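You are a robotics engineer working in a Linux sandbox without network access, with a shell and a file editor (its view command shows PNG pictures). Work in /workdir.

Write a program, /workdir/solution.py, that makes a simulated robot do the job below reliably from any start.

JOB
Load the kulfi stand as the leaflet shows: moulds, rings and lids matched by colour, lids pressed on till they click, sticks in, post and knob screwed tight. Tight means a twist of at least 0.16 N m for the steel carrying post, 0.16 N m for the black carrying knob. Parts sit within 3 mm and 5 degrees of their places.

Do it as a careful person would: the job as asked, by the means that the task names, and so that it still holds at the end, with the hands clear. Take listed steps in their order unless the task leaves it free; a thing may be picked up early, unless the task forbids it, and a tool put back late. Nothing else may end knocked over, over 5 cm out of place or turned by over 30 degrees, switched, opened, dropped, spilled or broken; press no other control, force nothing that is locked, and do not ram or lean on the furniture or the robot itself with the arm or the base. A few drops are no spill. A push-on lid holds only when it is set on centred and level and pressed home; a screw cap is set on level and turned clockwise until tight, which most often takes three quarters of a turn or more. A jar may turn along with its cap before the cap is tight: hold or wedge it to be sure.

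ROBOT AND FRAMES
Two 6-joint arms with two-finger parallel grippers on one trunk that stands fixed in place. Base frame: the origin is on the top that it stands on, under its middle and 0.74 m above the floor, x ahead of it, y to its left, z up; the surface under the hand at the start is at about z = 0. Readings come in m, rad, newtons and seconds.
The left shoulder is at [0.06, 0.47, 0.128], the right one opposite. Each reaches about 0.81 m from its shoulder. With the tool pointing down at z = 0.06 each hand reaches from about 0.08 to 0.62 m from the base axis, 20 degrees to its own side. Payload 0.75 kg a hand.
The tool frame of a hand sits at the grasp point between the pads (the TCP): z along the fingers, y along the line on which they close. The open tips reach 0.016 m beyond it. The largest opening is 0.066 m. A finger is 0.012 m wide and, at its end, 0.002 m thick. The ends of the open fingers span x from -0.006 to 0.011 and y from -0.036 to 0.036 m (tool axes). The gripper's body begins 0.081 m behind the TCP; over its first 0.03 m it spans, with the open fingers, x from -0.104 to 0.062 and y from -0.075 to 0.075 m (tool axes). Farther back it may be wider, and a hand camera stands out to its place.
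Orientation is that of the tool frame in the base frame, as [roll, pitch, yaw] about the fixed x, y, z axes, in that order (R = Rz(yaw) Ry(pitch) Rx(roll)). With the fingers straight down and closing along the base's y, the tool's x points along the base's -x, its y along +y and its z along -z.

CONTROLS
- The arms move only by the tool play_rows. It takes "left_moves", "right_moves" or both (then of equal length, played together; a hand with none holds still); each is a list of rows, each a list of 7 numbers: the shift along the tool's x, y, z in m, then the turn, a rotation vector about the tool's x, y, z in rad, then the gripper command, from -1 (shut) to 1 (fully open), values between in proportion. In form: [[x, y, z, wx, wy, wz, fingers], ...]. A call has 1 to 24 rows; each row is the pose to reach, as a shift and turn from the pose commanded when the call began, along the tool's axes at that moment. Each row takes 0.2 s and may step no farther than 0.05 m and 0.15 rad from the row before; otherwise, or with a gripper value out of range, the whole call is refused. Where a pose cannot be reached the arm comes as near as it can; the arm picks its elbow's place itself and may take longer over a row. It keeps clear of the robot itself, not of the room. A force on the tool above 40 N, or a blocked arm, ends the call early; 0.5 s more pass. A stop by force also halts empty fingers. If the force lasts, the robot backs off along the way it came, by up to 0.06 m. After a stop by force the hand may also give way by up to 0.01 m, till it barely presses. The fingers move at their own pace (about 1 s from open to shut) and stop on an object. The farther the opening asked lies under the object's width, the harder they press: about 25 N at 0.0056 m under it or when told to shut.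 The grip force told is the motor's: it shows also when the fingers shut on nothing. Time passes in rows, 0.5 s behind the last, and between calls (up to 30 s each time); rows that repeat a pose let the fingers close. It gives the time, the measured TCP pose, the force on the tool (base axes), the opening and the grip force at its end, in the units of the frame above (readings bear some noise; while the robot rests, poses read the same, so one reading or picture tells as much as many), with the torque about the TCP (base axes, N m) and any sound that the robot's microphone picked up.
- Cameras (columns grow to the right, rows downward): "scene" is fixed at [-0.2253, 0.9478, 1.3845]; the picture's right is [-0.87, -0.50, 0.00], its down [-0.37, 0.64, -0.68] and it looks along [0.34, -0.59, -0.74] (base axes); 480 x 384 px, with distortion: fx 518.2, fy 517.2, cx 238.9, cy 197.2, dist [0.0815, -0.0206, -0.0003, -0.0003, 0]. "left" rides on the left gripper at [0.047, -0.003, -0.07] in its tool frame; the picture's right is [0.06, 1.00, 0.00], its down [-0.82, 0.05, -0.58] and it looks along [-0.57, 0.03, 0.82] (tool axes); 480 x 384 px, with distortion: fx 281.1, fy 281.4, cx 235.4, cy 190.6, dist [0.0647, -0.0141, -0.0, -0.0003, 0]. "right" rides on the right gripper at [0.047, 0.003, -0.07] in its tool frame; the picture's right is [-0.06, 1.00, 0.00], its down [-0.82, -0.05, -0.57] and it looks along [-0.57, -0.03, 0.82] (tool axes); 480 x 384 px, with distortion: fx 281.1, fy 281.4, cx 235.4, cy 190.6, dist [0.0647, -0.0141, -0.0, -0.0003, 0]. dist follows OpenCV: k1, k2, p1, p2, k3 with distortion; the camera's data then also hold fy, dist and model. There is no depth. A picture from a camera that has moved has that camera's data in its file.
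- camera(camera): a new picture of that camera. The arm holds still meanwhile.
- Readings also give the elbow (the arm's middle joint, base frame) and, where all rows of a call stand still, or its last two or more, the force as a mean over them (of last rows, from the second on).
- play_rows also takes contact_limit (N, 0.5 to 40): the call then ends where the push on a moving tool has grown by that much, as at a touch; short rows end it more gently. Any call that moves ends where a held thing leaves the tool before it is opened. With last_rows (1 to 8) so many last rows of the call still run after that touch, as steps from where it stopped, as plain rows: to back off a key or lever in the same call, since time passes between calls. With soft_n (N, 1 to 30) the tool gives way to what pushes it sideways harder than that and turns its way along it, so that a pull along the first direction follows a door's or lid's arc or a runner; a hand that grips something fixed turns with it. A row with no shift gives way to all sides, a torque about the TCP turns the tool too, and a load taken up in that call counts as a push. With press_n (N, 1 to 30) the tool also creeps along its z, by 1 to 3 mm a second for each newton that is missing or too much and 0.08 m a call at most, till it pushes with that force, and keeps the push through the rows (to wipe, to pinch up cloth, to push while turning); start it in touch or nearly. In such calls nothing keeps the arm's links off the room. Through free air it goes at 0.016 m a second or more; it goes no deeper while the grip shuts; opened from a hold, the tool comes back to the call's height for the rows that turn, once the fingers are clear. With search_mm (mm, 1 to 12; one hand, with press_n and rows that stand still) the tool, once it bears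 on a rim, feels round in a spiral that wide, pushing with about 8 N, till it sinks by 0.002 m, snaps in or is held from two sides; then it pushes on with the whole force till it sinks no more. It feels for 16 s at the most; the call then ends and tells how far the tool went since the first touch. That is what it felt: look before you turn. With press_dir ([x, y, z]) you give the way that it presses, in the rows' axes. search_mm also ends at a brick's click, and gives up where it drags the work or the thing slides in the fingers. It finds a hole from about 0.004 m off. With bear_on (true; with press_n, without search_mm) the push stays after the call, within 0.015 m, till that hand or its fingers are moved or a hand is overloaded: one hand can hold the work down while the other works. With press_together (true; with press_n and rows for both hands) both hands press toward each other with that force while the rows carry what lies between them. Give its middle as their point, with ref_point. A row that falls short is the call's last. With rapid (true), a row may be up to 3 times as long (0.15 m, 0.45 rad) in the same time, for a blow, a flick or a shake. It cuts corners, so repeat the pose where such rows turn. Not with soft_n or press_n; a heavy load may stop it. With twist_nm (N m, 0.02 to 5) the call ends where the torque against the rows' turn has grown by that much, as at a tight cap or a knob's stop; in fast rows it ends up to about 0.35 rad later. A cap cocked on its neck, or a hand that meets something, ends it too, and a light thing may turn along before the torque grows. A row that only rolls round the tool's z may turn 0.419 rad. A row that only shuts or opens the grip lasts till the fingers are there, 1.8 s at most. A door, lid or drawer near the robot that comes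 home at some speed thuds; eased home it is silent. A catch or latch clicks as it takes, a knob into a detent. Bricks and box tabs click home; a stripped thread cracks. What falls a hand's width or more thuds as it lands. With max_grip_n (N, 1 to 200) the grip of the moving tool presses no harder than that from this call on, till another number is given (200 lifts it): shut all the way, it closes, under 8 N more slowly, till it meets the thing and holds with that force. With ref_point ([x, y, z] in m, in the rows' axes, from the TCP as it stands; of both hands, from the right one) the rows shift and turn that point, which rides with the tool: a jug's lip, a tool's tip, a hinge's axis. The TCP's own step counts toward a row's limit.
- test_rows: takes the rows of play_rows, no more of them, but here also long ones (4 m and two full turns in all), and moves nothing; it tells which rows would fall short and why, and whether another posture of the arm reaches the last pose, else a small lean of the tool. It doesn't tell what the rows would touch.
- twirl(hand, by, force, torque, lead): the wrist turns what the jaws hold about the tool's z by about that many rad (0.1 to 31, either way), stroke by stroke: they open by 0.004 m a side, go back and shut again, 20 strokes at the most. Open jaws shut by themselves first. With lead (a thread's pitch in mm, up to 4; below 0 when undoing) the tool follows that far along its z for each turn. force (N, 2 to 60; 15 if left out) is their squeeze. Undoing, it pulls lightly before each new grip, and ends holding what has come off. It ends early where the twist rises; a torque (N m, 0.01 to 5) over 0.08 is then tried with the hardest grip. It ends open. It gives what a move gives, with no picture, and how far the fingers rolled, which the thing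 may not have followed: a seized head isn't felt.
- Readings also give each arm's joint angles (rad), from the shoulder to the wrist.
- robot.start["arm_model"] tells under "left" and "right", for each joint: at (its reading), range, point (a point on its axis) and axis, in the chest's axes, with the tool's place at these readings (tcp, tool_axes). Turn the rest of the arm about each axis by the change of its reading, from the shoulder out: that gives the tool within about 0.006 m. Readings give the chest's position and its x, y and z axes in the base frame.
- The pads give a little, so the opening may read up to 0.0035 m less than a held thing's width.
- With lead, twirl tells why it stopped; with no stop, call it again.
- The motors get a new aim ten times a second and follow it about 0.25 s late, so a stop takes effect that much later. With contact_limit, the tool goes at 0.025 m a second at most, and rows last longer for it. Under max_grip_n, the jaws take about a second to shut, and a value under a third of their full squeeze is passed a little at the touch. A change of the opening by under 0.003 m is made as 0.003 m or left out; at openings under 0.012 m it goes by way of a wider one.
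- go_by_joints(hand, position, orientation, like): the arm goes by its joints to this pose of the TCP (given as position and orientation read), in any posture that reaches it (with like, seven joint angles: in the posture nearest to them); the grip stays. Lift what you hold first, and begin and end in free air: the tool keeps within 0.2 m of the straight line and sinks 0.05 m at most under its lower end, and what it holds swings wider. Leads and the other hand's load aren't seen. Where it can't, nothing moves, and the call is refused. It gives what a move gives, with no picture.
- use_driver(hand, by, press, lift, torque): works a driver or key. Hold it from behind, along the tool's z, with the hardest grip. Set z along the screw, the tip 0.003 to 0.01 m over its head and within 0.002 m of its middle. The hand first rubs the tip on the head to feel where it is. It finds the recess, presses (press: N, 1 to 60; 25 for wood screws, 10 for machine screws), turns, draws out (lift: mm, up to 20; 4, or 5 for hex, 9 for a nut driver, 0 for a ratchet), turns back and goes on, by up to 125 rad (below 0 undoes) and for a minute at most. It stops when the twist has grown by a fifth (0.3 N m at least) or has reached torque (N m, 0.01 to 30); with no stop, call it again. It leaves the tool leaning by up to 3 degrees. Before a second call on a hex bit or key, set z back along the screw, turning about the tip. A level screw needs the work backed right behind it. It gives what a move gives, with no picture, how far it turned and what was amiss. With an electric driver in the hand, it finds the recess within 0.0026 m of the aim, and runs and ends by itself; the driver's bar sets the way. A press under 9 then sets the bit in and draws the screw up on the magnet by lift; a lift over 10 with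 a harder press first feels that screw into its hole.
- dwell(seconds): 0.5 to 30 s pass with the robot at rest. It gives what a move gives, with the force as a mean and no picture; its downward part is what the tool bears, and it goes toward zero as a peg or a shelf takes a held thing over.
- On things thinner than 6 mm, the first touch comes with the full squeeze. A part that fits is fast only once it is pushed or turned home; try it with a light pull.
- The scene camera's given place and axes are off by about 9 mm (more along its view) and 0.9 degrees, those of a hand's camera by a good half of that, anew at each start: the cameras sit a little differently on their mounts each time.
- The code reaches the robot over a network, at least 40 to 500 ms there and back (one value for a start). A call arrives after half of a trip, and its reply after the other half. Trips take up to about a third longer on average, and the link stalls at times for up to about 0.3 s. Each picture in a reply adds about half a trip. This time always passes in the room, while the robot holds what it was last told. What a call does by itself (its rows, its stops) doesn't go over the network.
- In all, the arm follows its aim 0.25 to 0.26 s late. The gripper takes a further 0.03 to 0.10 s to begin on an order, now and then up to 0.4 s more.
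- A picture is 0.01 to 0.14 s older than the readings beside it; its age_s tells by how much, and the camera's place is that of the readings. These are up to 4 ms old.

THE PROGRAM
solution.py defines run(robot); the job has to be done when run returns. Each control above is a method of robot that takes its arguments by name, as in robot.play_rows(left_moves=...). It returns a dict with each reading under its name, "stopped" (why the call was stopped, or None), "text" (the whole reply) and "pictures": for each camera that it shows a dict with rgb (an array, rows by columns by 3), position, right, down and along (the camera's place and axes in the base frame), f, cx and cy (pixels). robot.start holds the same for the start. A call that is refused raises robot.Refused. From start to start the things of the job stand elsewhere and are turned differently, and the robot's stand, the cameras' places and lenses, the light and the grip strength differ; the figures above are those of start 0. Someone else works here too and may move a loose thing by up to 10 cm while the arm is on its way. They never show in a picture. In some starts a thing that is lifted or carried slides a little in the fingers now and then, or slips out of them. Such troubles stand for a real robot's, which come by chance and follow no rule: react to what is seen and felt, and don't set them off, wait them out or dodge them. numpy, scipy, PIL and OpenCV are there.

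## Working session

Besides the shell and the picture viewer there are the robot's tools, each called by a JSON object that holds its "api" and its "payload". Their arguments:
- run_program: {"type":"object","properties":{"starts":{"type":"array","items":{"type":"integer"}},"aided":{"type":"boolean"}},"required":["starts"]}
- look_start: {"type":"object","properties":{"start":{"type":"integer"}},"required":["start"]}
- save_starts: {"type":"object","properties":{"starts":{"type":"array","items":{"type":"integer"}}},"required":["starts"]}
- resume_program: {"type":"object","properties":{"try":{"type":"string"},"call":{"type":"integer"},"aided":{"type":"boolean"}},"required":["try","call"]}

Start 0 reads:
clock: 0.0
left_position: [0.2868, 0.0087, 0.2135]
left_orientation: [3.121, -0.012, 3.131]
left_contact_force: [-0.3, -2.8, 0.4]
left_torque: [0.01, 0.0, -0.03]
left_width: 0.0659
left_finger_force: 0.2
left_joint angles: [1.114, 0.66, 0.0, 0.625, 0.002, 1.881, 1.103]
left_elbow: [0.1618, 0.2629, 0.328]
right_position: [0.2901, -0.3022, 0.343]
right_orientation: [-3.131, -0.012, -3.14]
right_contact_force: [-0.3, -0.9, -0.6]
right_torque: [-0.01, 0.03, 0.03]
right_width: 0.0659
right_finger_force: 0.0
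right_joint angles: [0.63, -0.168, 0.0, 1.367, -0.002, 1.96, 0.627]
right_elbow: [0.067, -0.465, 0.434]
chest position: [0.0, 0.0, 0.1279]
chest axes: [[1.0, 0.0, 0.0], [0.0, 1.0, 0.0], [0.0, 0.0, 1.0]]
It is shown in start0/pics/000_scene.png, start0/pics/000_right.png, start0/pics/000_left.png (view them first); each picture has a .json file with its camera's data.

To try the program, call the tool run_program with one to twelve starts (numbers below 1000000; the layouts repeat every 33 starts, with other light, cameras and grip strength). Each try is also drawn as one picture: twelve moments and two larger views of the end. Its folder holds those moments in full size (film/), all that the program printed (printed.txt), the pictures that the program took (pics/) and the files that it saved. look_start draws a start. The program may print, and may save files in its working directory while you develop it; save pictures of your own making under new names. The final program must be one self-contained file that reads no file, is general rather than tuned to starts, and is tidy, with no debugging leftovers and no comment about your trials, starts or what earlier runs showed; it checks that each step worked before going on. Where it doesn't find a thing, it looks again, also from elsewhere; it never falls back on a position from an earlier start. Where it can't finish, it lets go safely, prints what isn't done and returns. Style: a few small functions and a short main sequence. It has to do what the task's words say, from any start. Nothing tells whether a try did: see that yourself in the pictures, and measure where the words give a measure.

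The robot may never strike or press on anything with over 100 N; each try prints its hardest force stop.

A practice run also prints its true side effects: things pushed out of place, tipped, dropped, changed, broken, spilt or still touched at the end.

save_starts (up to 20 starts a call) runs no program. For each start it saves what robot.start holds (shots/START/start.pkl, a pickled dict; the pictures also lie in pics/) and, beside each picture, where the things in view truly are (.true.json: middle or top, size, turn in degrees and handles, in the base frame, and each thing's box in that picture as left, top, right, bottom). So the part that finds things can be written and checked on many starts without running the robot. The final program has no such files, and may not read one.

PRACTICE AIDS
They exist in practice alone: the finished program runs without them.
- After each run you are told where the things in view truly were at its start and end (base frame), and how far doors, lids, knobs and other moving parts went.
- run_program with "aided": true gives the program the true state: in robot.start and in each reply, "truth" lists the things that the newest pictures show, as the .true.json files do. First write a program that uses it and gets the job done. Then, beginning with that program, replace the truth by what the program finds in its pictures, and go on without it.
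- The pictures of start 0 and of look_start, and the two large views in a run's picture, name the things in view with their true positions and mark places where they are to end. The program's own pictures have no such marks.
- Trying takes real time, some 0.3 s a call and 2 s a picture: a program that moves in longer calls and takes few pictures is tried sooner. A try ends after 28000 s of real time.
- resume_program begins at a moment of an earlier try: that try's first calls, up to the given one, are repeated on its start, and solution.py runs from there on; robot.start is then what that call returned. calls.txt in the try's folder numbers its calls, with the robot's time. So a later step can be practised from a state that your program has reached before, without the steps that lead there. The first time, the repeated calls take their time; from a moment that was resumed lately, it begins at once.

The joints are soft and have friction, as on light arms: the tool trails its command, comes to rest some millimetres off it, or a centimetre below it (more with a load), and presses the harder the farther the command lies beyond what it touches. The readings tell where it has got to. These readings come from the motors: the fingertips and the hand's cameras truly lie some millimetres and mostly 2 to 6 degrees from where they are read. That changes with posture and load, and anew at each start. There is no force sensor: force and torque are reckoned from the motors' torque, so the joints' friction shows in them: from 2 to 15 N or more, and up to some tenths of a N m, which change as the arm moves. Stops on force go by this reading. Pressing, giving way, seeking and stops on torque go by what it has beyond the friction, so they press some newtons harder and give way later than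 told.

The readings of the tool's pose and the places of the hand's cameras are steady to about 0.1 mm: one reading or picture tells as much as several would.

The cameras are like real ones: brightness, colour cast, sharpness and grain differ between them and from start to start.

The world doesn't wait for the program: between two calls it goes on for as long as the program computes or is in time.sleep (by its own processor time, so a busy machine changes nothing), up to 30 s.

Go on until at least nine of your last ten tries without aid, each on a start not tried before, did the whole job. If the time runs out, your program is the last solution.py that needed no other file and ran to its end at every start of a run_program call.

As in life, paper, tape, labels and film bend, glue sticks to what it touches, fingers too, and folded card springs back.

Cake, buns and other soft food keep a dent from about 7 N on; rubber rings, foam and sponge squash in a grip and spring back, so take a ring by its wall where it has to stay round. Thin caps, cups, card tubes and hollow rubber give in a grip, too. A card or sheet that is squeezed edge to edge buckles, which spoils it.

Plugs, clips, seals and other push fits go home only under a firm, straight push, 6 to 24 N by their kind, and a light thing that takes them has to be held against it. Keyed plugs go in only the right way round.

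```bash
cd /workdir && ls -laR . | head -50 && cat start0/pics/*.json
```

```text
.:
total 16
drwxr-xr-x  4 agent agent 4096 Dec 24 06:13 .
drwxr-xr-x 22 root  root  4096 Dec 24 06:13 ..
drwxr-xr-x  2 agent agent 4096 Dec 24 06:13 pics
drwxr-xr-x  3 agent agent 4096 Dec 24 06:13 start0

./pics:
total 8
drwxr-xr-x 2 agent agent 4096 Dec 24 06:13 .
drwxr-xr-x 4 agent agent 4096 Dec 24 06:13 ..

./start0:
total 12
drwxr-xr-x 3 agent agent 4096 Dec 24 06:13 .
drwxr-xr-x 4 agent agent 4096 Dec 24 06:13 ..
drwxr-xr-x 2 agent agent 4096 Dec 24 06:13 pics

./start0/pics:
total 796
drwxr-xr-x 2 agent agent   4096 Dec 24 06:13 .
drwxr-xr-x 3 agent agent   4096 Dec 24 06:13 ..
-rw-r--r-- 1 agent agent    274 Jan  1  1970 000_left.json
-rw-r--r-- 1 agent agent 225220 Jan  1  1970 000_left.png
-rw-r--r-- 1 agent agent    277 Jan  1  1970 000_right.json
-rw-r--r-- 1 agent agent 253020 Jan  1  1970 000_right.png
-rw-r--r-- 1 agent agent    279 Jan  1  1970 000_scene.json
-rw-r--r-- 1 agent agent 313730 Jan  1  1970 000_scene.png
{"position": [0.241, 0.0047, 0.2832], "right": [-0.0491, 0.9985, 0.0217], "down": [0.8239, 0.0282, 0.5661], "along": [0.5646, 0.0456, -0.8241], "f": 281.1, "cx": 235.4, "cy": 190.6, "fy": 281.4, "dist": [0.0647, -0.0141, -0.0, -0.0003, 0], "model": "radial", "age_s": 0.046}{"position": [0.2443, -0.2984, 0.4139], "right": [0.0578, 0.9983, -0.0122], "down": [0.8241, -0.0408, 0.5651], "along": [0.5636, -0.0427, -0.825], "f": 281.1, "cx": 235.4, "cy": 190.6, "fy": 281.4, "dist": [0.0647, -0.0141, -0.0, -0.0003, 0], "model": "radial", "age_s": 0.045}{"position": [-0.2253, 0.9478, 1.3845], "right": [-0.8655, -0.5009, 0.0], "down": [-0.3691, 0.6378, -0.676], "along": [0.3386, -0.5851, -0.7369], "f": 518.2, "cx": 238.9, "cy": 197.2, "fy": 517.2, "dist": [0.0815, -0.0206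, -0.0003, -0.0003, 0], "model": "radial", "age_s": 0.045}
```

View /workdir/start0/pics/000_scene.png

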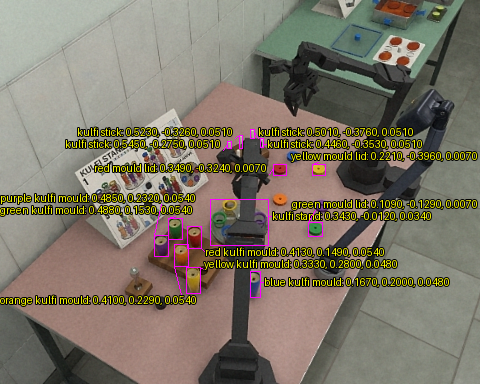

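View /workdir/start0/pics/000_left.png

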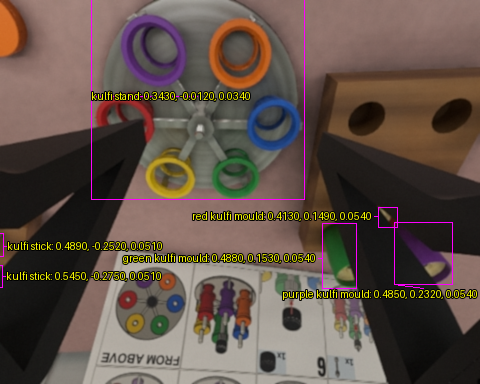

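View /workdir/start0/pics/000_right.png

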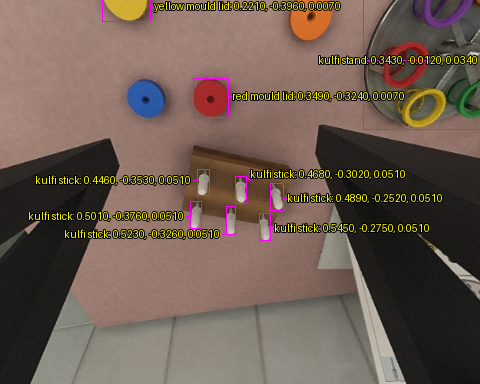

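{"api": "save_starts", "payload": {"starts": [0,1,2,3,4,5,6,7,8,9,10,11,12,13,14,15,16,17,18,19]}}

```text
shots/0: start.pkl, pics/000_scene.true.json, pics/000_right.true.json, pics/000_left.true.json
shots/1: start.pkl, pics/000_scene.true.json, pics/000_right.true.json, pics/000_left.true.json
shots/2: start.pkl, pics/000_scene.true.json, pics/000_right.true.json, pics/000_left.true.json
shots/3: start.pkl, pics/000_scene.true.json, pics/000_right.true.json, pics/000_left.true.json
shots/4: start.pkl, pics/000_scene.true.json, pics/000_right.true.json, pics/000_left.true.json
shots/5: start.pkl, pics/000_scene.true.json, pics/000_right.true.json, pics/000_left.true.json
shots/6: start.pkl, pics/000_scene.true.json, pics/000_right.true.json, pics/000_left.true.json
shots/7: start.pkl, pics/000_scene.true.json, pics/000_right.true.json, pics/000_left.true.json
shots/8: start.pkl, pics/000_scene.true.json, pics/000_right.true.json, pics/000_left.true.json
shots/9: start.pkl, pics/000_scene.true.json, pics/000_right.true.json, pics/000_left.true.json
shots/10: start.pkl, pics/000_scene.true.json, pics/000_right.true.json, pics/000_left.true.json
shots/11: start.pkl, pics/000_scene.true.json, pics/000_right.true.json, pics/000_left.true.json
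shots/12: start.pkl, pics/000_scene.true.json, pics/000_right.true.json, pics/000_left.true.json
shots/13: start.pkl, pics/000_scene.true.json, pics/000_right.true.json, pics/000_left.true.json
shots/14: start.pkl, pics/000_scene.true.json, pics/000_right.true.json, pics/000_left.true.json
shots/15: start.pkl, pics/000_scene.true.json, pics/000_right.true.json, pics/000_left.true.json
shots/16: start.pkl, pics/000_scene.true.json, pics/000_right.true.json, pics/000_left.true.json
shots/17: start.pkl, pics/000_scene.true.json, pics/000_right.true.json, pics/000_left.true.json
shots/18: start.pkl, pics/000_scene.true.json, pics/000_right.true.json, pics/000_left.true.json
shots/19: start.pkl, pics/000_scene.true.json, pics/000_right.true.json, pics/000_left.true.json
```

```bash
cd /workdir && nproc && free -g && python3 -c "import cv2, scipy, numpy, PIL; print(cv2.__version__, scipy.__version__, numpy.__version__, PIL.__version__)"; python3 --version; pip list 2>/dev/null | head -80
```

```text
2
               total        used        free      shared  buff/cache   available
Mem:               3           0           3           0           0           3
Swap:              0           0           0
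4.12.0 1.16.1 2.3.5 12.3.0
Python 3.13.15
```

```bash
cd /workdir && ls -R shots/0 && cat shots/0/pics/000_scene.true.json && echo && python3 -c "
import pickle
d=pickle.load(open('shots/0/start.pkl','rb'))
for k,v in d.items():
    if k=='pictures':
        for c,p in v.items(): print(c,{a:(b if a!='rgb' else b.shape) for a,b in p.items()})
    else: print(k,':',v)
"
```

```text
shots/0:
pics
start.pkl

shots/0/pics:
000_left.json
000_left.png
000_left.true.json
000_right.json
000_right.png
000_right.true.json
000_scene.json
000_scene.png
000_scene.true.json
{"time_s": 0.0, "things": [{"name": "kulfi stand", "centre": [0.343, -0.012, 0.034], "size": [0.196, 0.196, 0.068], "yaw": -90.0, "tilt": 0, "foot_top_z": [0.0, 0.068], "box": [210, 199, 268, 245]}, {"name": "red kulfi mould", "centre": [0.413, 0.149, 0.054], "size": [0.042, 0.04, 0.095], "yaw": -88.0, "tilt": 0, "foot_top_z": [0.006, 0.101], "box": [187, 226, 201, 248]}, {"name": "kulfi stick", "centre": [0.489, -0.252, 0.051], "size": [0.015, 0.015, 0.089], "yaw": -113.0, "tilt": 2, "foot_top_z": [0.006, 0.095]}, {"name": "yellow kulfi mould", "centre": [0.333, 0.28, 0.048], "size": [0.042, 0.04, 0.095], "yaw": 24.0, "tilt": 0, "foot_top_z": [0.0, 0.095], "box": [186, 267, 200, 293]}, {"name": "kulfi stick", "centre": [0.468, -0.302, 0.051], "size": [0.015, 0.015, 0.089], "yaw": -113.0, "tilt": 2, "foot_top_z": [0.006, 0.095]}, {"name": "green kulfi mould", "centre": [0.488, 0.153, 0.054], "size": [0.042, 0.04, 0.095], "yaw": -88.0, "tilt": 0, "foot_top_z": [0.006, 0.101], "box": [168, 218, 182, 239]}, {"name": "kulfi stick", "centre": [0.446, -0.353, 0.051], "size": [0.015, 0.015, 0.089], "yaw": -113.0, "tilt": 2, "foot_top_z": [0.006, 0.095], "box": [260, 138, 263, 147]}, {"name": "blue kulfi mould", "centre":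 [0.167, 0.2, 0.048], "size": [0.042, 0.04, 0.095], "yaw": -6.0, "tilt": 0, "foot_top_z": [0.0, 0.095], "box": [250, 271, 260, 297]}, {"name": "kulfi stick", "centre": [0.545, -0.275, 0.051], "size": [0.015, 0.015, 0.089], "yaw": -113.0, "tilt": 2, "foot_top_z": [0.006, 0.095], "box": [227, 141, 231, 148]}, {"name": "orange kulfi mould", "centre": [0.41, 0.229, 0.054], "size": [0.042, 0.04, 0.095], "yaw": -88.0, "tilt": 0, "foot_top_z": [0.006, 0.101], "box": [174, 244, 188, 266]}, {"name": "kulfi stick", "centre": [0.523, -0.326, 0.051], "size": [0.015, 0.015, 0.089], "yaw": -113.0, "tilt": 2, "foot_top_z": [0.006, 0.095], "box": [239, 135, 242, 148]}, {"name": "purple kulfi mould", "centre": [0.485, 0.232, 0.054], "size": [0.042, 0.04, 0.095], "yaw": -88.0, "tilt": 0, "foot_top_z": [0.006, 0.101], "box": [154, 235, 168, 256]}, {"name": "kulfi stick", "centre": [0.501, -0.376, 0.051], "size": [0.015, 0.015, 0.089], "yaw": -113.0, "tilt": 2, "foot_top_z": [0.006, 0.095], "box": [250, 129, 254, 138]}, {"name": "red mould lid", "centre": [0.349, -0.324, 0.007], "size": [0.049, 0.049, 0.014], "yaw": -21.0, "tilt": 0, "foot_top_z": [0.0, 0.014], "box": [273, 164, 286, 175]}, {"name": "yellow mould lid", "centre": [0.221, -0.396, 0.007], "size": [0.049, 0.049, 0.014], "yaw": -75.0, "tilt": 0, "foot_top_z": [0.0, 0.014], "box": [312, 164, 325, 175]}, {"name": "green mould lid", "centre": [0.109, -0.129, 0.007], "size": [0.049, 0.049, 0.014], "yaw": -42.0, "tilt": 0, "foot_top_z": [0.0, 0.014], "box": [308, 222, 322, 236]}]}
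stopped : None
text : clock: 0.0
left_position: [0.2868, 0.0087, 0.2135]
left_orientation: [3.121, -0.012, 3.131]
left_contact_force: [-0.3, -2.8, 0.4]
left_torque: [0.01, 0.0, -0.03]
left_width: 0.0659
left_finger_force: 0.2
left_joint angles: [1.114, 0.66, 0.0, 0.625, 0.002, 1.881, 1.103]
left_elbow: [0.1618, 0.2629, 0.328]
right_position: [0.2901, -0.3022, 0.343]
right_orientation: [-3.131, -0.012, -3.14]
right_contact_force: [-0.3, -0.9, -0.6]
right_torque: [-0.01, 0.03, 0.03]
right_width: 0.0659
right_finger_force: 0.0
right_joint angles: [0.63, -0.168, 0.0, 1.367, -0.002, 1.96, 0.627]
right_elbow: [0.067, -0.465, 0.434]
chest position: [0.0, 0.0, 0.1279]
chest axes: [[1.0, 0.0, 0.0], [0.0, 1.0, 0.0], [0.0, 0.0, 1.0]]
clock : 0.0
left_position : [0.2868, 0.0087, 0.2135]
left_orientation : [3.121, -0.012, 3.131]
left_contact_force : [-0.3, -2.8, 0.4]
left_torque : [0.01, 0.0, -0.03]
left_width : 0.0659
left_finger_force : 0.2
left_joint angles : [1.114, 0.66, 0.0, 0.625, 0.002, 1.881, 1.103]
left_elbow : [0.1618, 0.2629, 0.328]
right_position : [0.2901, -0.3022, 0.343]
right_orientation : [-3.131, -0.012, -3.14]
right_contact_force : [-0.3, -0.9, -0.6]
right_torque : [-0.01, 0.03, 0.03]
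right_width : 0.0659
right_finger_force : 0.0
right_joint angles : [0.63, -0.168, 0.0, 1.367, -0.002, 1.96, 0.627]
right_elbow : [0.067, -0.465, 0.434]
chest position : [0.0, 0.0, 0.1279]
chest axes : [[1.0, 0.0, 0.0], [0.0, 1.0, 0.0], [0.0, 0.0, 1.0]]
scene {'position': array([-0.2253,  0.9478,  1.3845]), 'right': array([-0.8655, -0.5009,  0.    ]), 'down': array([-0.3691,  0.6378, -0.676 ]), 'along': array([ 0.3386, -0.5851, -0.7369]), 'f': 518.2, 'cx': 238.9, 'cy': 197.2, 'fy': 517.2, 'dist': array([ 0.0815, -0.0206, -0.0003, -0.0003,  0.    ]), 'model': 'radial', 'age_s': 0.045, 'rgb': (384, 480, 3)}
right {'position': array([ 0.2443, -0.2984,  0.4139]), 'right': array([ 0.0578,  0.9983, -0.0122]), 'down': array([ 0.8241, -0.0408,  0.5651]), 'along': array([ 0.5636, -0.0427, -0.825 ]), 'f': 281.1, 'cx': 235.4, 'cy': 190.6, 'fy': 281.4, 'dist': array([ 0.0647, -0.0141, -0.    , -0.0003,  0.    ]), 'model': 'radial', 'age_s': 0.045, 'rgb': (384, 480, 3)}
left {'position': array([0.241 , 0.0047, 0.2832]), 'right': array([-0.0491,  0.9985,  0.0217]), 'down': array([0.8239, 0.0282, 0.5661]), 'along': array([ 0.5646,  0.0456, -0.8241]), 'f': 281.1, 'cx': 235.4, 'cy': 190.6, 'fy': 281.4, 'dist': array([ 0.0647, -0.0141, -0.    , -0.0003,  0.    ]), 'model': 'radial', 'age_s': 0.046, 'rgb': (384, 480, 3)}
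arm_model : {'left': {'at': [1.11317, 0.66008, 0.0, 0.62448, 0.0014, 1.88146, 1.10287], 'range': [[-3.05433, 3.05433], [-1.81514, 1.22173], [0.0, 0.0], [0.03491, 3.10669], [-3.05433, 3.05433], [-1.8326, 2.19911], [-3.05433, 3.05433]], 'point': [[0.06, 0.47, -0.048], [0.06, 0.47, 0.0], [0.06, 0.47, 0.0], [0.1621, 0.2628, 0.2005], [0.2468, 0.0906, 0.2569], [0.2892, 0.0046, 0.2852], [0.288, 0.0068, 0.1805]], 'axis': [[0.0, 0.0, -1.0], [0.8971, 0.4418, 0.0], [0.0, 0.0, 0.0], [0.8971, 0.4418, 0.0], [-0.4239, 0.8606, -0.2823], [0.8973, 0.4415, -0.0013], [0.012, -0.0213, 0.9997]], 'slides': [False, False, False, False, False, False, False], 'tcp': [0.2869, 0.0088, 0.0855], 'tool_axes': [[-0.9999, 0.0097, 0.0114], [0.01, 0.9997, 0.0212], [-0.0112, 0.0213, -0.9997]]}, 'right': {'at': [0.63059, -0.16755, 0.0, 1.36642, -0.0014, 1.96, 0.62675], 'range': [[-3.05433, 3.05433], [-1.81514, 1.22173], [0.0, 0.0], [0.03491, 3.10669], [-3.05433, 3.05433], [-1.8326, 2.19911], [-3.05433, 3.05433]], 'point': [[0.06, -0.47, -0.048], [0.06, -0.47, 0.0], [0.06, -0.47, 0.0], [0.067, -0.4649, 0.3058], [0.2175, -0.355, 0.3785], [0.2927, -0.3001, 0.4148], [0.2914, -0.3012, 0.3101]], 'axis': [[0.0, 0.0, 1.0], [-0.5897, 0.8076, 0.0], [0.0, 0.0, 0.0], [-0.5897, 0.8076, 0.0], [0.7524, 0.5493, 0.3635], [-0.5893, 0.8079, -0.0012], [-0.0131, -0.0111, -0.9999]], 'slides': [False, False, False, False, False, False, False], 'tcp': [0.2902, -0.3023, 0.2151], 'tool_axes': [[-0.9999, -0.0026, 0.0124], [-0.0027, 0.9999, -0.0111], [-0.0123, -0.0111, -0.9999]]}}
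```

{"api": "save_starts", "payload": {"starts": [20,21,22,23,24,25,26,27,28,29,30,31,32]}}

```text
shots/20: start.pkl, pics/000_scene.true.json, pics/000_right.true.json, pics/000_left.true.json
shots/21: start.pkl, pics/000_scene.true.json, pics/000_right.true.json, pics/000_left.true.json
shots/22: start.pkl, pics/000_scene.true.json, pics/000_right.true.json, pics/000_left.true.json
shots/23: start.pkl, pics/000_scene.true.json, pics/000_right.true.json, pics/000_left.true.json
shots/24: start.pkl, pics/000_scene.true.json, pics/000_right.true.json, pics/000_left.true.json
shots/25: start.pkl, pics/000_scene.true.json, pics/000_right.true.json, pics/000_left.true.json
shots/26: start.pkl, pics/000_scene.true.json, pics/000_right.true.json, pics/000_left.true.json
shots/27: start.pkl, pics/000_scene.true.json, pics/000_right.true.json, pics/000_left.true.json
shots/28: start.pkl, pics/000_scene.true.json, pics/000_right.true.json, pics/000_left.true.json
shots/29: start.pkl, pics/000_scene.true.json, pics/000_right.true.json, pics/000_left.true.json
shots/30: start.pkl, pics/000_scene.true.json, pics/000_right.true.json, pics/000_left.true.json
shots/31: start.pkl, pics/000_scene.true.json, pics/000_right.true.json, pics/000_left.true.json
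shots/32: start.pkl, pics/000_scene.true.json, pics/000_right.true.json, pics/000_left.true.json
```

```bash
cd /workdir && mkdir -p v && cat > mont.py <<'E'
import sys
from PIL import Image
def mont(files,out,cols=2,scale=1):
    ims=[Image.open(f).convert('RGB') if isinstance(f,str) else Image.fromarray(f) for f in files]
    w,h=ims[0].size; w=int(w*scale);h=int(h*scale)
    rows=(len(ims)+cols-1)//cols
    M=Image.new('RGB',(w*cols,h*rows))
    for i,im in enumerate(ims): M.paste(im.resize((w,h),Image.LANCZOS),((i%cols)*w,(i//cols)*h))
    M.save(out)
if __name__=='__main__':
    mont(sys.argv[4:],sys.argv[1],int(sys.argv[2]),float(sys.argv[3]))
E
python3 mont.py v/a.png 1 3 shots/0/pics/000_scene.png; python3 mont.py v/b.png 3 1.3 shots/{1,2,3,4,5,6}/pics/000_scene.png
```

```text
(no output)
```

View /workdir/v/a.png

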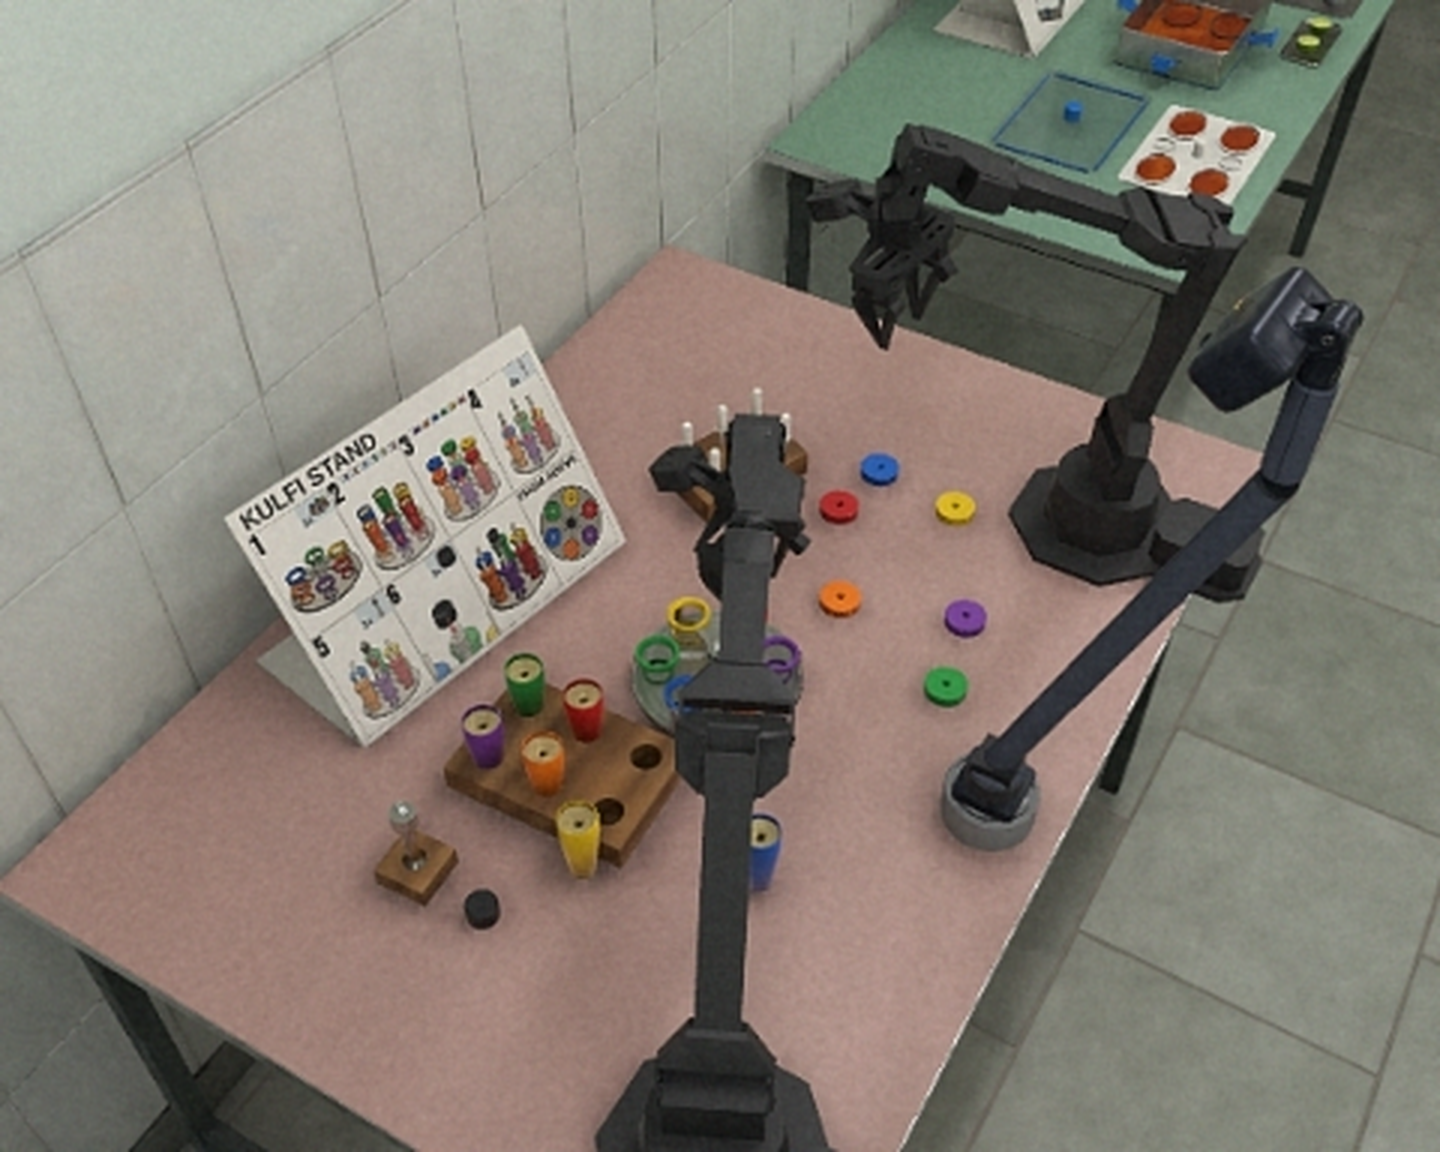

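View /workdir/v/b.png

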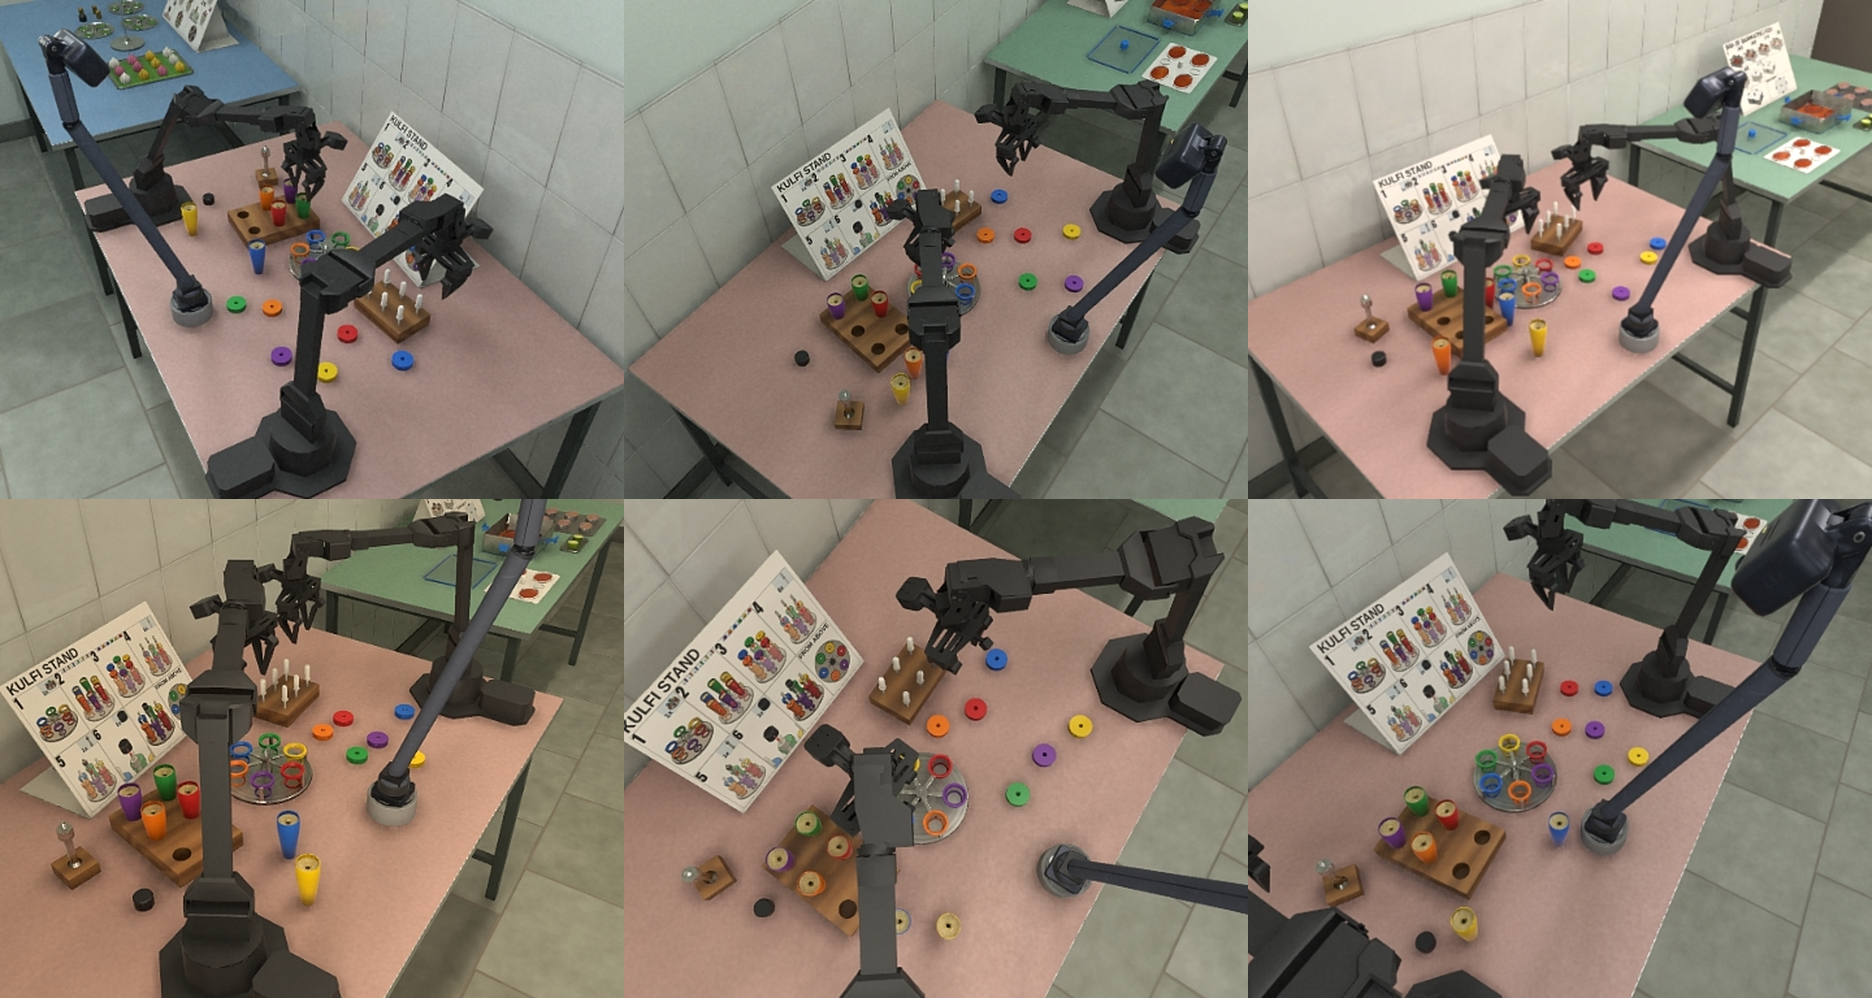

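```bash
cd /workdir && cat > tab.py <<'E'
import json,glob,collections,numpy as np,pickle
A=collections.defaultdict(list)
for s in range(33):
    seen={}
    for c in ('scene','left','right'):
        for t in json.load(open(f'shots/{s}/pics/000_{c}.true.json'))['things']:
            seen[(t['name'],tuple(t['centre']))]=t
    for t in seen.values(): A[t['name']].append((s,t))
for n,l in A.items():
    C=np.array([t['centre'] for s,t in l]); S=np.array([t['size'] for s,t in l])
    print(n,len(l),'min',C.min(0),'max',C.max(0),'size',S.min(0),S.max(0), set(k for s,t in l for k in t)-{'name','centre','size','yaw','tilt','foot_top_z','box'})
for s,t in A['kulfi stand']:
    d=pickle.load(open(f'shots/{s}/start.pkl','rb'))
    print(s,t['centre'],t['yaw'],t['foot_top_z'],d['left_position'],d['right_position'],d['chest position'],d['arm_model']['left']['point'][1],d['arm_model']['right']['point'][1],d['pictures']['scene']['position'], d['pictures']['left']['f'])
E
python3 tab.py
```

```text
kulfi stand 33 min [ 0.234 -0.088  0.034] max [0.419 0.1   0.034] size [0.196 0.196 0.068] [0.196 0.196 0.068] set()
red kulfi mould 33 min [0.245 0.082 0.048] max [0.452 0.253 0.054] size [0.042 0.04  0.095] [0.042 0.04  0.095] set()
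kulfi stick 197 min [ 0.311 -0.407  0.051] max [ 0.55  -0.106  0.051] size [0.015 0.015 0.089] [0.015 0.015 0.089] set()
yellow kulfi mould 32 min [-0.046  0.126  0.048] max [0.352 0.399 0.054] size [0.042 0.04  0.095] [0.042 0.04  0.095] set()
green kulfi mould 33 min [ 0.32  -0.001  0.048] max [0.527 0.261 0.054] size [0.042 0.04  0.095] [0.042 0.04  0.095] set()
blue kulfi mould 32 min [0.048 0.006 0.048] max [0.315 0.262 0.054] size [0.042 0.04  0.095] [0.042 0.04  0.095] set()
orange kulfi mould 33 min [0.066 0.215 0.048] max [0.447 0.413 0.054] size [0.042 0.04  0.095] [0.042 0.04  0.095] set()
purple kulfi mould 32 min [0.327 0.188 0.054] max [0.522 0.377 0.054] size [0.042 0.04  0.095] [0.042 0.04  0.095] set()
red mould lid 33 min [ 0.207 -0.363  0.007] max [ 0.38  -0.163  0.007] size [0.049 0.049 0.014] [0.049 0.049 0.014] set()
yellow mould lid 33 min [-0.053 -0.492  0.007] max [ 0.329 -0.168  0.007] size [0.049 0.049 0.014] [0.049 0.049 0.014] set()
green mould lid 33 min [-0.003 -0.223  0.007] max [0.269 0.062 0.007] size [0.049 0.049 0.014] [0.049 0.049 0.014] set()
blue mould lid 3 min [ 0.248 -0.378  0.007] max [ 0.406 -0.319  0.007] size [0.049 0.049 0.014] [0.049 0.049 0.014] set()
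orange mould lid 1 min [ 0.299 -0.164  0.007] max [ 0.299 -0.164  0.007] size [0.049 0.049 0.014] [0.049 0.049 0.014] set()
0 [0.343, -0.012, 0.034] -90.0 [0.0, 0.068] [0.2868, 0.0087, 0.2135] [0.2901, -0.3022, 0.343] [0.0, 0.0, 0.1279] [0.06, 0.47, 0.0] [0.06, -0.47, 0.0] [-0.2253  0.9478  1.3845] 281.1
1 [0.378, 0.005, 0.034] -95.0 [0.0, 0.068] [0.3453, 0.0683, 0.2138] [0.4322, -0.3716, 0.2155] [-0.0, 0.0001, 0.128] [0.06, 0.47, 0.0] [0.06, -0.47, 0.0] [-0.2844 -1.1585  1.1916] 281.1
2 [0.343, 0.055, 0.034] 0.0 [0.0, 0.068] [0.3299, 0.1242, 0.2143] [0.298, -0.1907, 0.3014] [0.0001, -0.0, 0.1279] [0.06, 0.47, 0.0] [0.06, -0.47, 0.0] [-0.2884  0.9261  1.4527] 281.1
3 [0.361, 0.05, 0.034] -90.0 [0.0, 0.068] [0.3355, 0.1076, 0.2145] [0.3206, -0.1447, 0.2152] [0.0, -0.0, 0.128] [0.06, 0.47, 0.0] [0.06, -0.47, 0.0] [-0.7696  1.0406  1.1429] 281.1
4 [0.279, 0.042, 0.034] 179.0 [0.0, 0.068] [0.2765, 0.0839, 0.2724] [0.3548, -0.2196, 0.2154] [-0.0, -0.0, 0.128] [0.06, 0.47, 0.0] [0.06, -0.47, 0.0] [-0.4046  0.9507  0.9225] 281.1
5 [0.318, 0.027, 0.034] -91.0 [0.0, 0.068] [0.3331, 0.1177, 0.2517] [0.3716, -0.189, 0.215] [-0.0001, 0.0001, 0.1281] [0.06, 0.47, 0.0] [0.06, -0.47, 0.0] [0.1734 0.2054 1.0225] 281.1
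6 [0.247, -0.032, 0.034] -107.0 [0.0, 0.068] [0.3946, 0.4685, 0.2024] [0.2877, -0.304, 0.3151] [0.0001, 0.0, 0.128] [0.06, 0.47, 0.0] [0.06, -0.47, 0.0] [-0.1279  0.4473  0.9363] 281.1
7 [0.234, -0.012, 0.034] -94.0 [0.0, 0.068] [0.288, 0.0039, 0.2136] [0.3169, -0.2727, 0.2749] [-0.0, -0.0, 0.1282] [0.06, 0.47, 0.0] [0.06, -0.47, 0.0] [-0.3267 -0.4479  0.7851] 281.1
8 [0.352, 0.05, 0.034] -169.0 [0.0, 0.068] [0.3405, 0.0892, 0.2133] [0.3487, -0.2302, 0.2547] [0.0002, 0.0001, 0.1278] [0.06, 0.47, 0.0] [0.06, -0.47, 0.0] [0.163  0.1469 1.0753] 281.1
9 [0.419, 0.05, 0.034] -95.0 [0.0, 0.068] [0.3463, 0.0657, 0.2134] [0.3063, -0.1771, 0.2767] [0.0, -0.0001, 0.128] [0.06, 0.47, 0.0] [0.06, -0.47, 0.0] [0.1188 0.3015 1.0121] 281.1
10 [0.396, 0.027, 0.034] -91.0 [0.0, 0.068] [0.3358, 0.1075, 0.2151] [0.3651, -0.2018, 0.2161] [-0.0, 0.0, 0.1278] [0.06, 0.47, 0.0] [0.06, -0.47, 0.0] [0.097  0.1645 1.0415] 281.1
11 [0.295, -0.011, 0.034] -82.0 [0.0, 0.068] [0.3472, 0.06, 0.2139] [0.3526, -0.2231, 0.2381] [0.0001, 0.0, 0.128] [0.06, 0.47, 0.0] [0.06, -0.47, 0.0] [-0.1383 -1.0434  1.4655] 281.1
12 [0.32, 0.1, 0.034] -90.0 [0.0, 0.068] [0.3232, 0.1411, 0.215] [0.329, -0.1248, 0.2495] [-0.0001, 0.0001, 0.1281] [0.06, 0.47, 0.0] [0.06, -0.47, 0.0] [-0.1824  0.951   1.5357] 281.1
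13 [0.39, 0.074, 0.034] 175.0 [0.0, 0.068] [0.3302, 0.1239, 0.2146] [0.3751, -0.1812, 0.2154] [0.0001, 0.0, 0.1278] [0.06, 0.47, 0.0] [0.06, -0.47, 0.0] [-0.0778  0.63    1.1924] 281.1
14 [0.271, 0.077, 0.034] 99.0 [0.0, 0.068] [0.3423, 0.0832, 0.2139] [0.3002, -0.1861, 0.2834] [0.0, -0.0, 0.128] [0.06, 0.47, 0.0] [0.06, -0.47, 0.0] [-0.2133  1.1853  1.3311] 281.1
15 [0.382, -0.067, 0.034] -92.0 [0.0, 0.068] [0.3947, 0.4709, 0.2017] [0.2891, -0.3035, 0.3415] [-0.0001, -0.0, 0.128] [0.06, 0.47, 0.0] [0.06, -0.47, 0.0] [-0.0134  0.6566  0.8416] 281.1
16 [0.409, -0.032, 0.034] 75.0 [0.0, 0.068] [0.2867, 0.0114, 0.213] [0.3699, -0.3016, 0.2164] [0.0, -0.0, 0.1279] [0.06, 0.47, 0.0] [0.06, -0.47, 0.0] [-0.4033  0.7197  1.5254] 281.1
17 [0.403, 0.035, 0.034] -89.0 [0.0, 0.068] [0.3359, 0.1065, 0.2142] [0.2949, -0.1957, 0.2642] [-0.0002, -0.0001, 0.1279] [0.06, 0.47, 0.0] [0.06, -0.47, 0.0] [-0.3457 -1.145   1.1326] 281.1
18 [0.409, 0.077, 0.034] -79.0 [0.0, 0.068] [0.3342, 0.1132, 0.2151] [0.3475, -0.2308, 0.2392] [-0.0001, 0.0001, 0.128] [0.06, 0.47, 0.0] [0.06, -0.47, 0.0] [-0.2367 -1.1688  1.1663] 281.1
19 [0.344, -0.016, 0.034] -90.0 [0.0, 0.068] [0.2873, 0.0034, 0.2137] [0.2912, -0.2011, 0.2889] [-0.0, -0.0001, 0.128] [0.06, 0.47, 0.0] [0.06, -0.47, 0.0] [-0.2128 -1.246   1.2074] 281.1
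20 [0.284, 0.03, 0.034] -92.0 [0.0, 0.068] [0.3409, 0.088, 0.214] [0.3442, -0.2376, 0.2533] [-0.0, -0.0001, 0.128] [0.06, 0.47, 0.0] [0.06, -0.47, 0.0] [-0.1209 -0.5063  0.7711] 281.1
21 [0.365, -0.015, 0.034] -89.0 [0.0, 0.068] [0.3508, 0.0281, 0.2149] [0.2886, -0.2046, 0.3154] [-0.0, 0.0, 0.128] [0.06, 0.47, 0.0] [0.06, -0.47, 0.0] [-0.1585  0.5299  1.1764] 281.1
22 [0.317, -0.047, 0.034] 17.0 [0.0, 0.068] [0.2877, 0.0045, 0.2132] [0.2771, -0.2205, 0.3296] [-0.0001, 0.0, 0.1281] [0.06, 0.47, 0.0] [0.06, -0.47, 0.0] [-0.5313 -1.0689  1.1661] 281.1
23 [0.34, 0.048, 0.034] -74.0 [0.0, 0.068] [0.3456, 0.0685, 0.2138] [0.2927, -0.1983, 0.2857] [0.0001, -0.0001, 0.1282] [0.06, 0.47, 0.0] [0.06, -0.47, 0.0] [-0.0889  0.4705  0.9373] 281.1
24 [0.235, -0.067, 0.034] -94.0 [0.0, 0.068] [0.3963, 0.4716, 0.2725] [0.3071, -0.3212, 0.2786] [0.0001, 0.0001, 0.1279] [0.06, 0.47, 0.0] [0.06, -0.47, 0.0] [-0.1454  0.8326  1.1163] 281.1
25 [0.37, -0.05, 0.034] -90.0 [0.0, 0.068] [0.3506, 0.0281, 0.2145] [0.3089, -0.2828, 0.3423] [0.0, -0.0, 0.128] [0.06, 0.47, 0.0] [0.06, -0.47, 0.0] [-0.6228  0.9857  1.197 ] 281.1
26 [0.33, 0.041, 0.034] 179.0 [0.0, 0.068] [0.3444, 0.0732, 0.2131] [0.3669, -0.1988, 0.2153] [-0.0, 0.0, 0.1282] [0.06, 0.47, 0.0] [0.06, -0.47, 0.0] [-0.3665 -0.9346  1.3444] 281.1
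27 [0.363, 0.044, 0.034] -91.0 [0.0, 0.068] [0.3382, 0.1022, 0.2524] [0.2832, -0.2121, 0.3231] [-0.0001, -0.0001, 0.1279] [0.06, 0.47, 0.0] [0.06, -0.47, 0.0] [-0.4634 -1.1658  1.0168] 281.1
28 [0.382, 0.054, 0.034] -78.0 [0.0, 0.068] [0.3318, 0.1207, 0.2149] [0.3646, -0.2028, 0.2156] [0.0001, -0.0001, 0.1282] [0.06, 0.47, 0.0] [0.06, -0.47, 0.0] [-0.312   0.6712  1.0769] 281.1
29 [0.285, 0.01, 0.034] 115.0 [0.0, 0.068] [0.2864, 0.0205, 0.2132] [0.4073, -0.3424, 0.2363] [-0.0001, -0.0001, 0.1279] [0.06, 0.47, 0.0] [0.06, -0.47, 0.0] [-0.0292 -0.4773  0.9308] 281.1
30 [0.385, -0.04, 0.034] -109.0 [0.0, 0.068] [0.3497, 0.0437, 0.2137] [0.3221, -0.2674, 0.295] [-0.0001, -0.0001, 0.1279] [0.06, 0.47, 0.0] [0.06, -0.47, 0.0] [-0.204   1.0279  1.4211] 281.1
31 [0.315, 0.019, 0.034] -81.0 [0.0, 0.068] [0.3482, 0.0534, 0.2132] [0.3238, -0.2644, 0.2813] [-0.0, -0.0, 0.128] [0.06, 0.47, 0.0] [0.06, -0.47, 0.0] [-0.1539  0.5771  1.206 ] 281.1
32 [0.306, -0.088, 0.034] -67.0 [0.0, 0.068] [0.3945, 0.469, 0.2024] [0.2931, -0.299, 0.3277] [0.0002, 0.0001, 0.1279] [0.06, 0.47, 0.0] [0.06, -0.47, 0.0] [-0.1255  0.384   0.9513] 281.1
```

```bash
cd /workdir && python3 mont.py v/a.png 4 1 shots/{7,8,9,10,11,12,13,14,15,16,17,18}/pics/000_scene.png; cat shots/6/pics/000_left.true.json; echo; cat shots/15/pics/000_left.true.json
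```

```text
{"time_s": 0.0, "things": [{"name": "kulfi stand", "centre": [0.247, -0.032, 0.034], "size": [0.196, 0.196, 0.068], "yaw": -107.0, "tilt": 0, "foot_top_z": [0.0, 0.068]}, {"name": "red kulfi mould", "centre": [0.285, 0.154, 0.054], "size": [0.042, 0.04, 0.095], "yaw": -86.0, "tilt": 0, "foot_top_z": [0.006, 0.101]}, {"name": "kulfi stick", "centre": [0.341, -0.233, 0.051], "size": [0.015, 0.015, 0.089], "yaw": -70.0, "tilt": 2, "foot_top_z": [0.006, 0.095]}, {"name": "yellow kulfi mould", "centre": [0.127, 0.311, 0.048], "size": [0.042, 0.04, 0.095], "yaw": 2.0, "tilt": 0, "foot_top_z": [0.0, 0.095]}, {"name": "kulfi stick", "centre": [0.359, -0.285, 0.051], "size": [0.015, 0.015, 0.089], "yaw": -70.0, "tilt": 2, "foot_top_z": [0.006, 0.095]}, {"name": "green kulfi mould", "centre": [0.36, 0.159, 0.054], "size": [0.042, 0.04, 0.095], "yaw": -86.0, "tilt": 0, "foot_top_z": [0.006, 0.101]}, {"name": "kulfi stick", "centre": [0.378, -0.337, 0.051], "size": [0.015, 0.015, 0.089], "yaw": -70.0, "tilt": 2, "foot_top_z": [0.006, 0.095]}, {"name": "blue kulfi mould", "centre": [0.076, 0.063, 0.048], "size": [0.042, 0.04, 0.095], "yaw": -164.0, "tilt": 0, "foot_top_z": [0.0, 0.095]}, {"name": "kulfi stick", "centre": [0.397, -0.213, 0.051], "size": [0.015, 0.015, 0.089], "yaw": -70.0, "tilt": 2, "foot_top_z": [0.006, 0.095]}, {"name": "orange kulfi mould", "centre": [0.28, 0.234, 0.054], "size": [0.042, 0.04, 0.095], "yaw": -86.0, "tilt": 0, "foot_top_z": [0.006, 0.101]}, {"name": "kulfi stick", "centre": [0.416, -0.265, 0.051], "size": [0.015, 0.015, 0.089], "yaw": -70.0, "tilt": 2, "foot_top_z": [0.006, 0.095]}, {"name": "purple kulfi mould", "centre": [0.354, 0.239, 0.054], "size": [0.042, 0.04, 0.095], "yaw": -86.0, "tilt": 0, "foot_top_z": [0.006, 0.101]}, {"name":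 "kulfi stick", "centre": [0.435, -0.316, 0.051], "size": [0.015, 0.015, 0.089], "yaw": -70.0, "tilt": 2, "foot_top_z": [0.006, 0.095]}, {"name": "red mould lid", "centre": [0.271, -0.34, 0.007], "size": [0.049, 0.049, 0.014], "yaw": 180.0, "tilt": 0, "foot_top_z": [0.0, 0.014]}, {"name": "yellow mould lid", "centre": [0.016, -0.222, 0.007], "size": [0.049, 0.049, 0.014], "yaw": 69.0, "tilt": 0, "foot_top_z": [0.0, 0.014]}, {"name": "green mould lid", "centre": [0.065, -0.135, 0.007], "size": [0.049, 0.049, 0.014], "yaw": 84.0, "tilt": 0, "foot_top_z": [0.0, 0.014]}]}
{"time_s": 0.0, "things": [{"name": "kulfi stand", "centre": [0.382, -0.067, 0.034], "size": [0.196, 0.196, 0.068], "yaw": -92.0, "tilt": 0, "foot_top_z": [0.0, 0.068]}, {"name": "red kulfi mould", "centre": [0.451, 0.082, 0.048], "size": [0.042, 0.04, 0.095], "yaw": 52.0, "tilt": 0, "foot_top_z": [0.0, 0.095]}, {"name": "kulfi stick", "centre": [0.457, -0.277, 0.051], "size": [0.015, 0.015, 0.089], "yaw": -71.0, "tilt": 2, "foot_top_z": [0.006, 0.095]}, {"name": "yellow kulfi mould", "centre": [0.352, 0.262, 0.048], "size": [0.042, 0.04, 0.095], "yaw": 160.0, "tilt": 0, "foot_top_z": [0.0, 0.095]}, {"name": "kulfi stick", "centre": [0.474, -0.329, 0.051], "size": [0.015, 0.015, 0.089], "yaw": -71.0, "tilt": 2, "foot_top_z": [0.006, 0.095]}, {"name": "green kulfi mould", "centre": [0.526, 0.14, 0.054], "size": [0.042, 0.04, 0.095], "yaw": -87.0, "tilt": 0, "foot_top_z": [0.006, 0.101]}, {"name": "kulfi stick", "centre": [0.492, -0.381, 0.051], "size": [0.015, 0.015, 0.089], "yaw": -71.0, "tilt": 2, "foot_top_z": [0.006, 0.095]}, {"name": "blue kulfi mould", "centre": [0.184, 0.164, 0.048], "size": [0.042, 0.04, 0.095], "yaw": -122.0, "tilt": 0, "foot_top_z": [0.0, 0.095]}, {"name": "kulfi stick", "centre":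 [0.514, -0.258, 0.051], "size": [0.015, 0.015, 0.089], "yaw": -71.0, "tilt": 2, "foot_top_z": [0.006, 0.095]}, {"name": "orange kulfi mould", "centre": [0.447, 0.215, 0.054], "size": [0.042, 0.04, 0.095], "yaw": -87.0, "tilt": 0, "foot_top_z": [0.006, 0.101]}, {"name": "kulfi stick", "centre": [0.531, -0.31, 0.051], "size": [0.015, 0.015, 0.089], "yaw": -71.0, "tilt": 2, "foot_top_z": [0.006, 0.095]}, {"name": "purple kulfi mould", "centre": [0.522, 0.22, 0.054], "size": [0.042, 0.04, 0.095], "yaw": -87.0, "tilt": 0, "foot_top_z": [0.006, 0.101]}, {"name": "kulfi stick", "centre": [0.549, -0.362, 0.051], "size": [0.015, 0.015, 0.089], "yaw": -71.0, "tilt": 2, "foot_top_z": [0.006, 0.095]}, {"name": "red mould lid", "centre": [0.367, -0.293, 0.007], "size": [0.049, 0.049, 0.014], "yaw": 39.0, "tilt": 0, "foot_top_z": [0.0, 0.014]}, {"name": "yellow mould lid", "centre": [0.115, -0.29, 0.007], "size": [0.049, 0.049, 0.014], "yaw": 18.0, "tilt": 0, "foot_top_z": [0.0, 0.014]}, {"name": "green mould lid", "centre": [0.187, -0.179, 0.007], "size": [0.049, 0.049, 0.014], "yaw": -148.0, "tilt": 0, "foot_top_z": [0.0, 0.014]}]}
```

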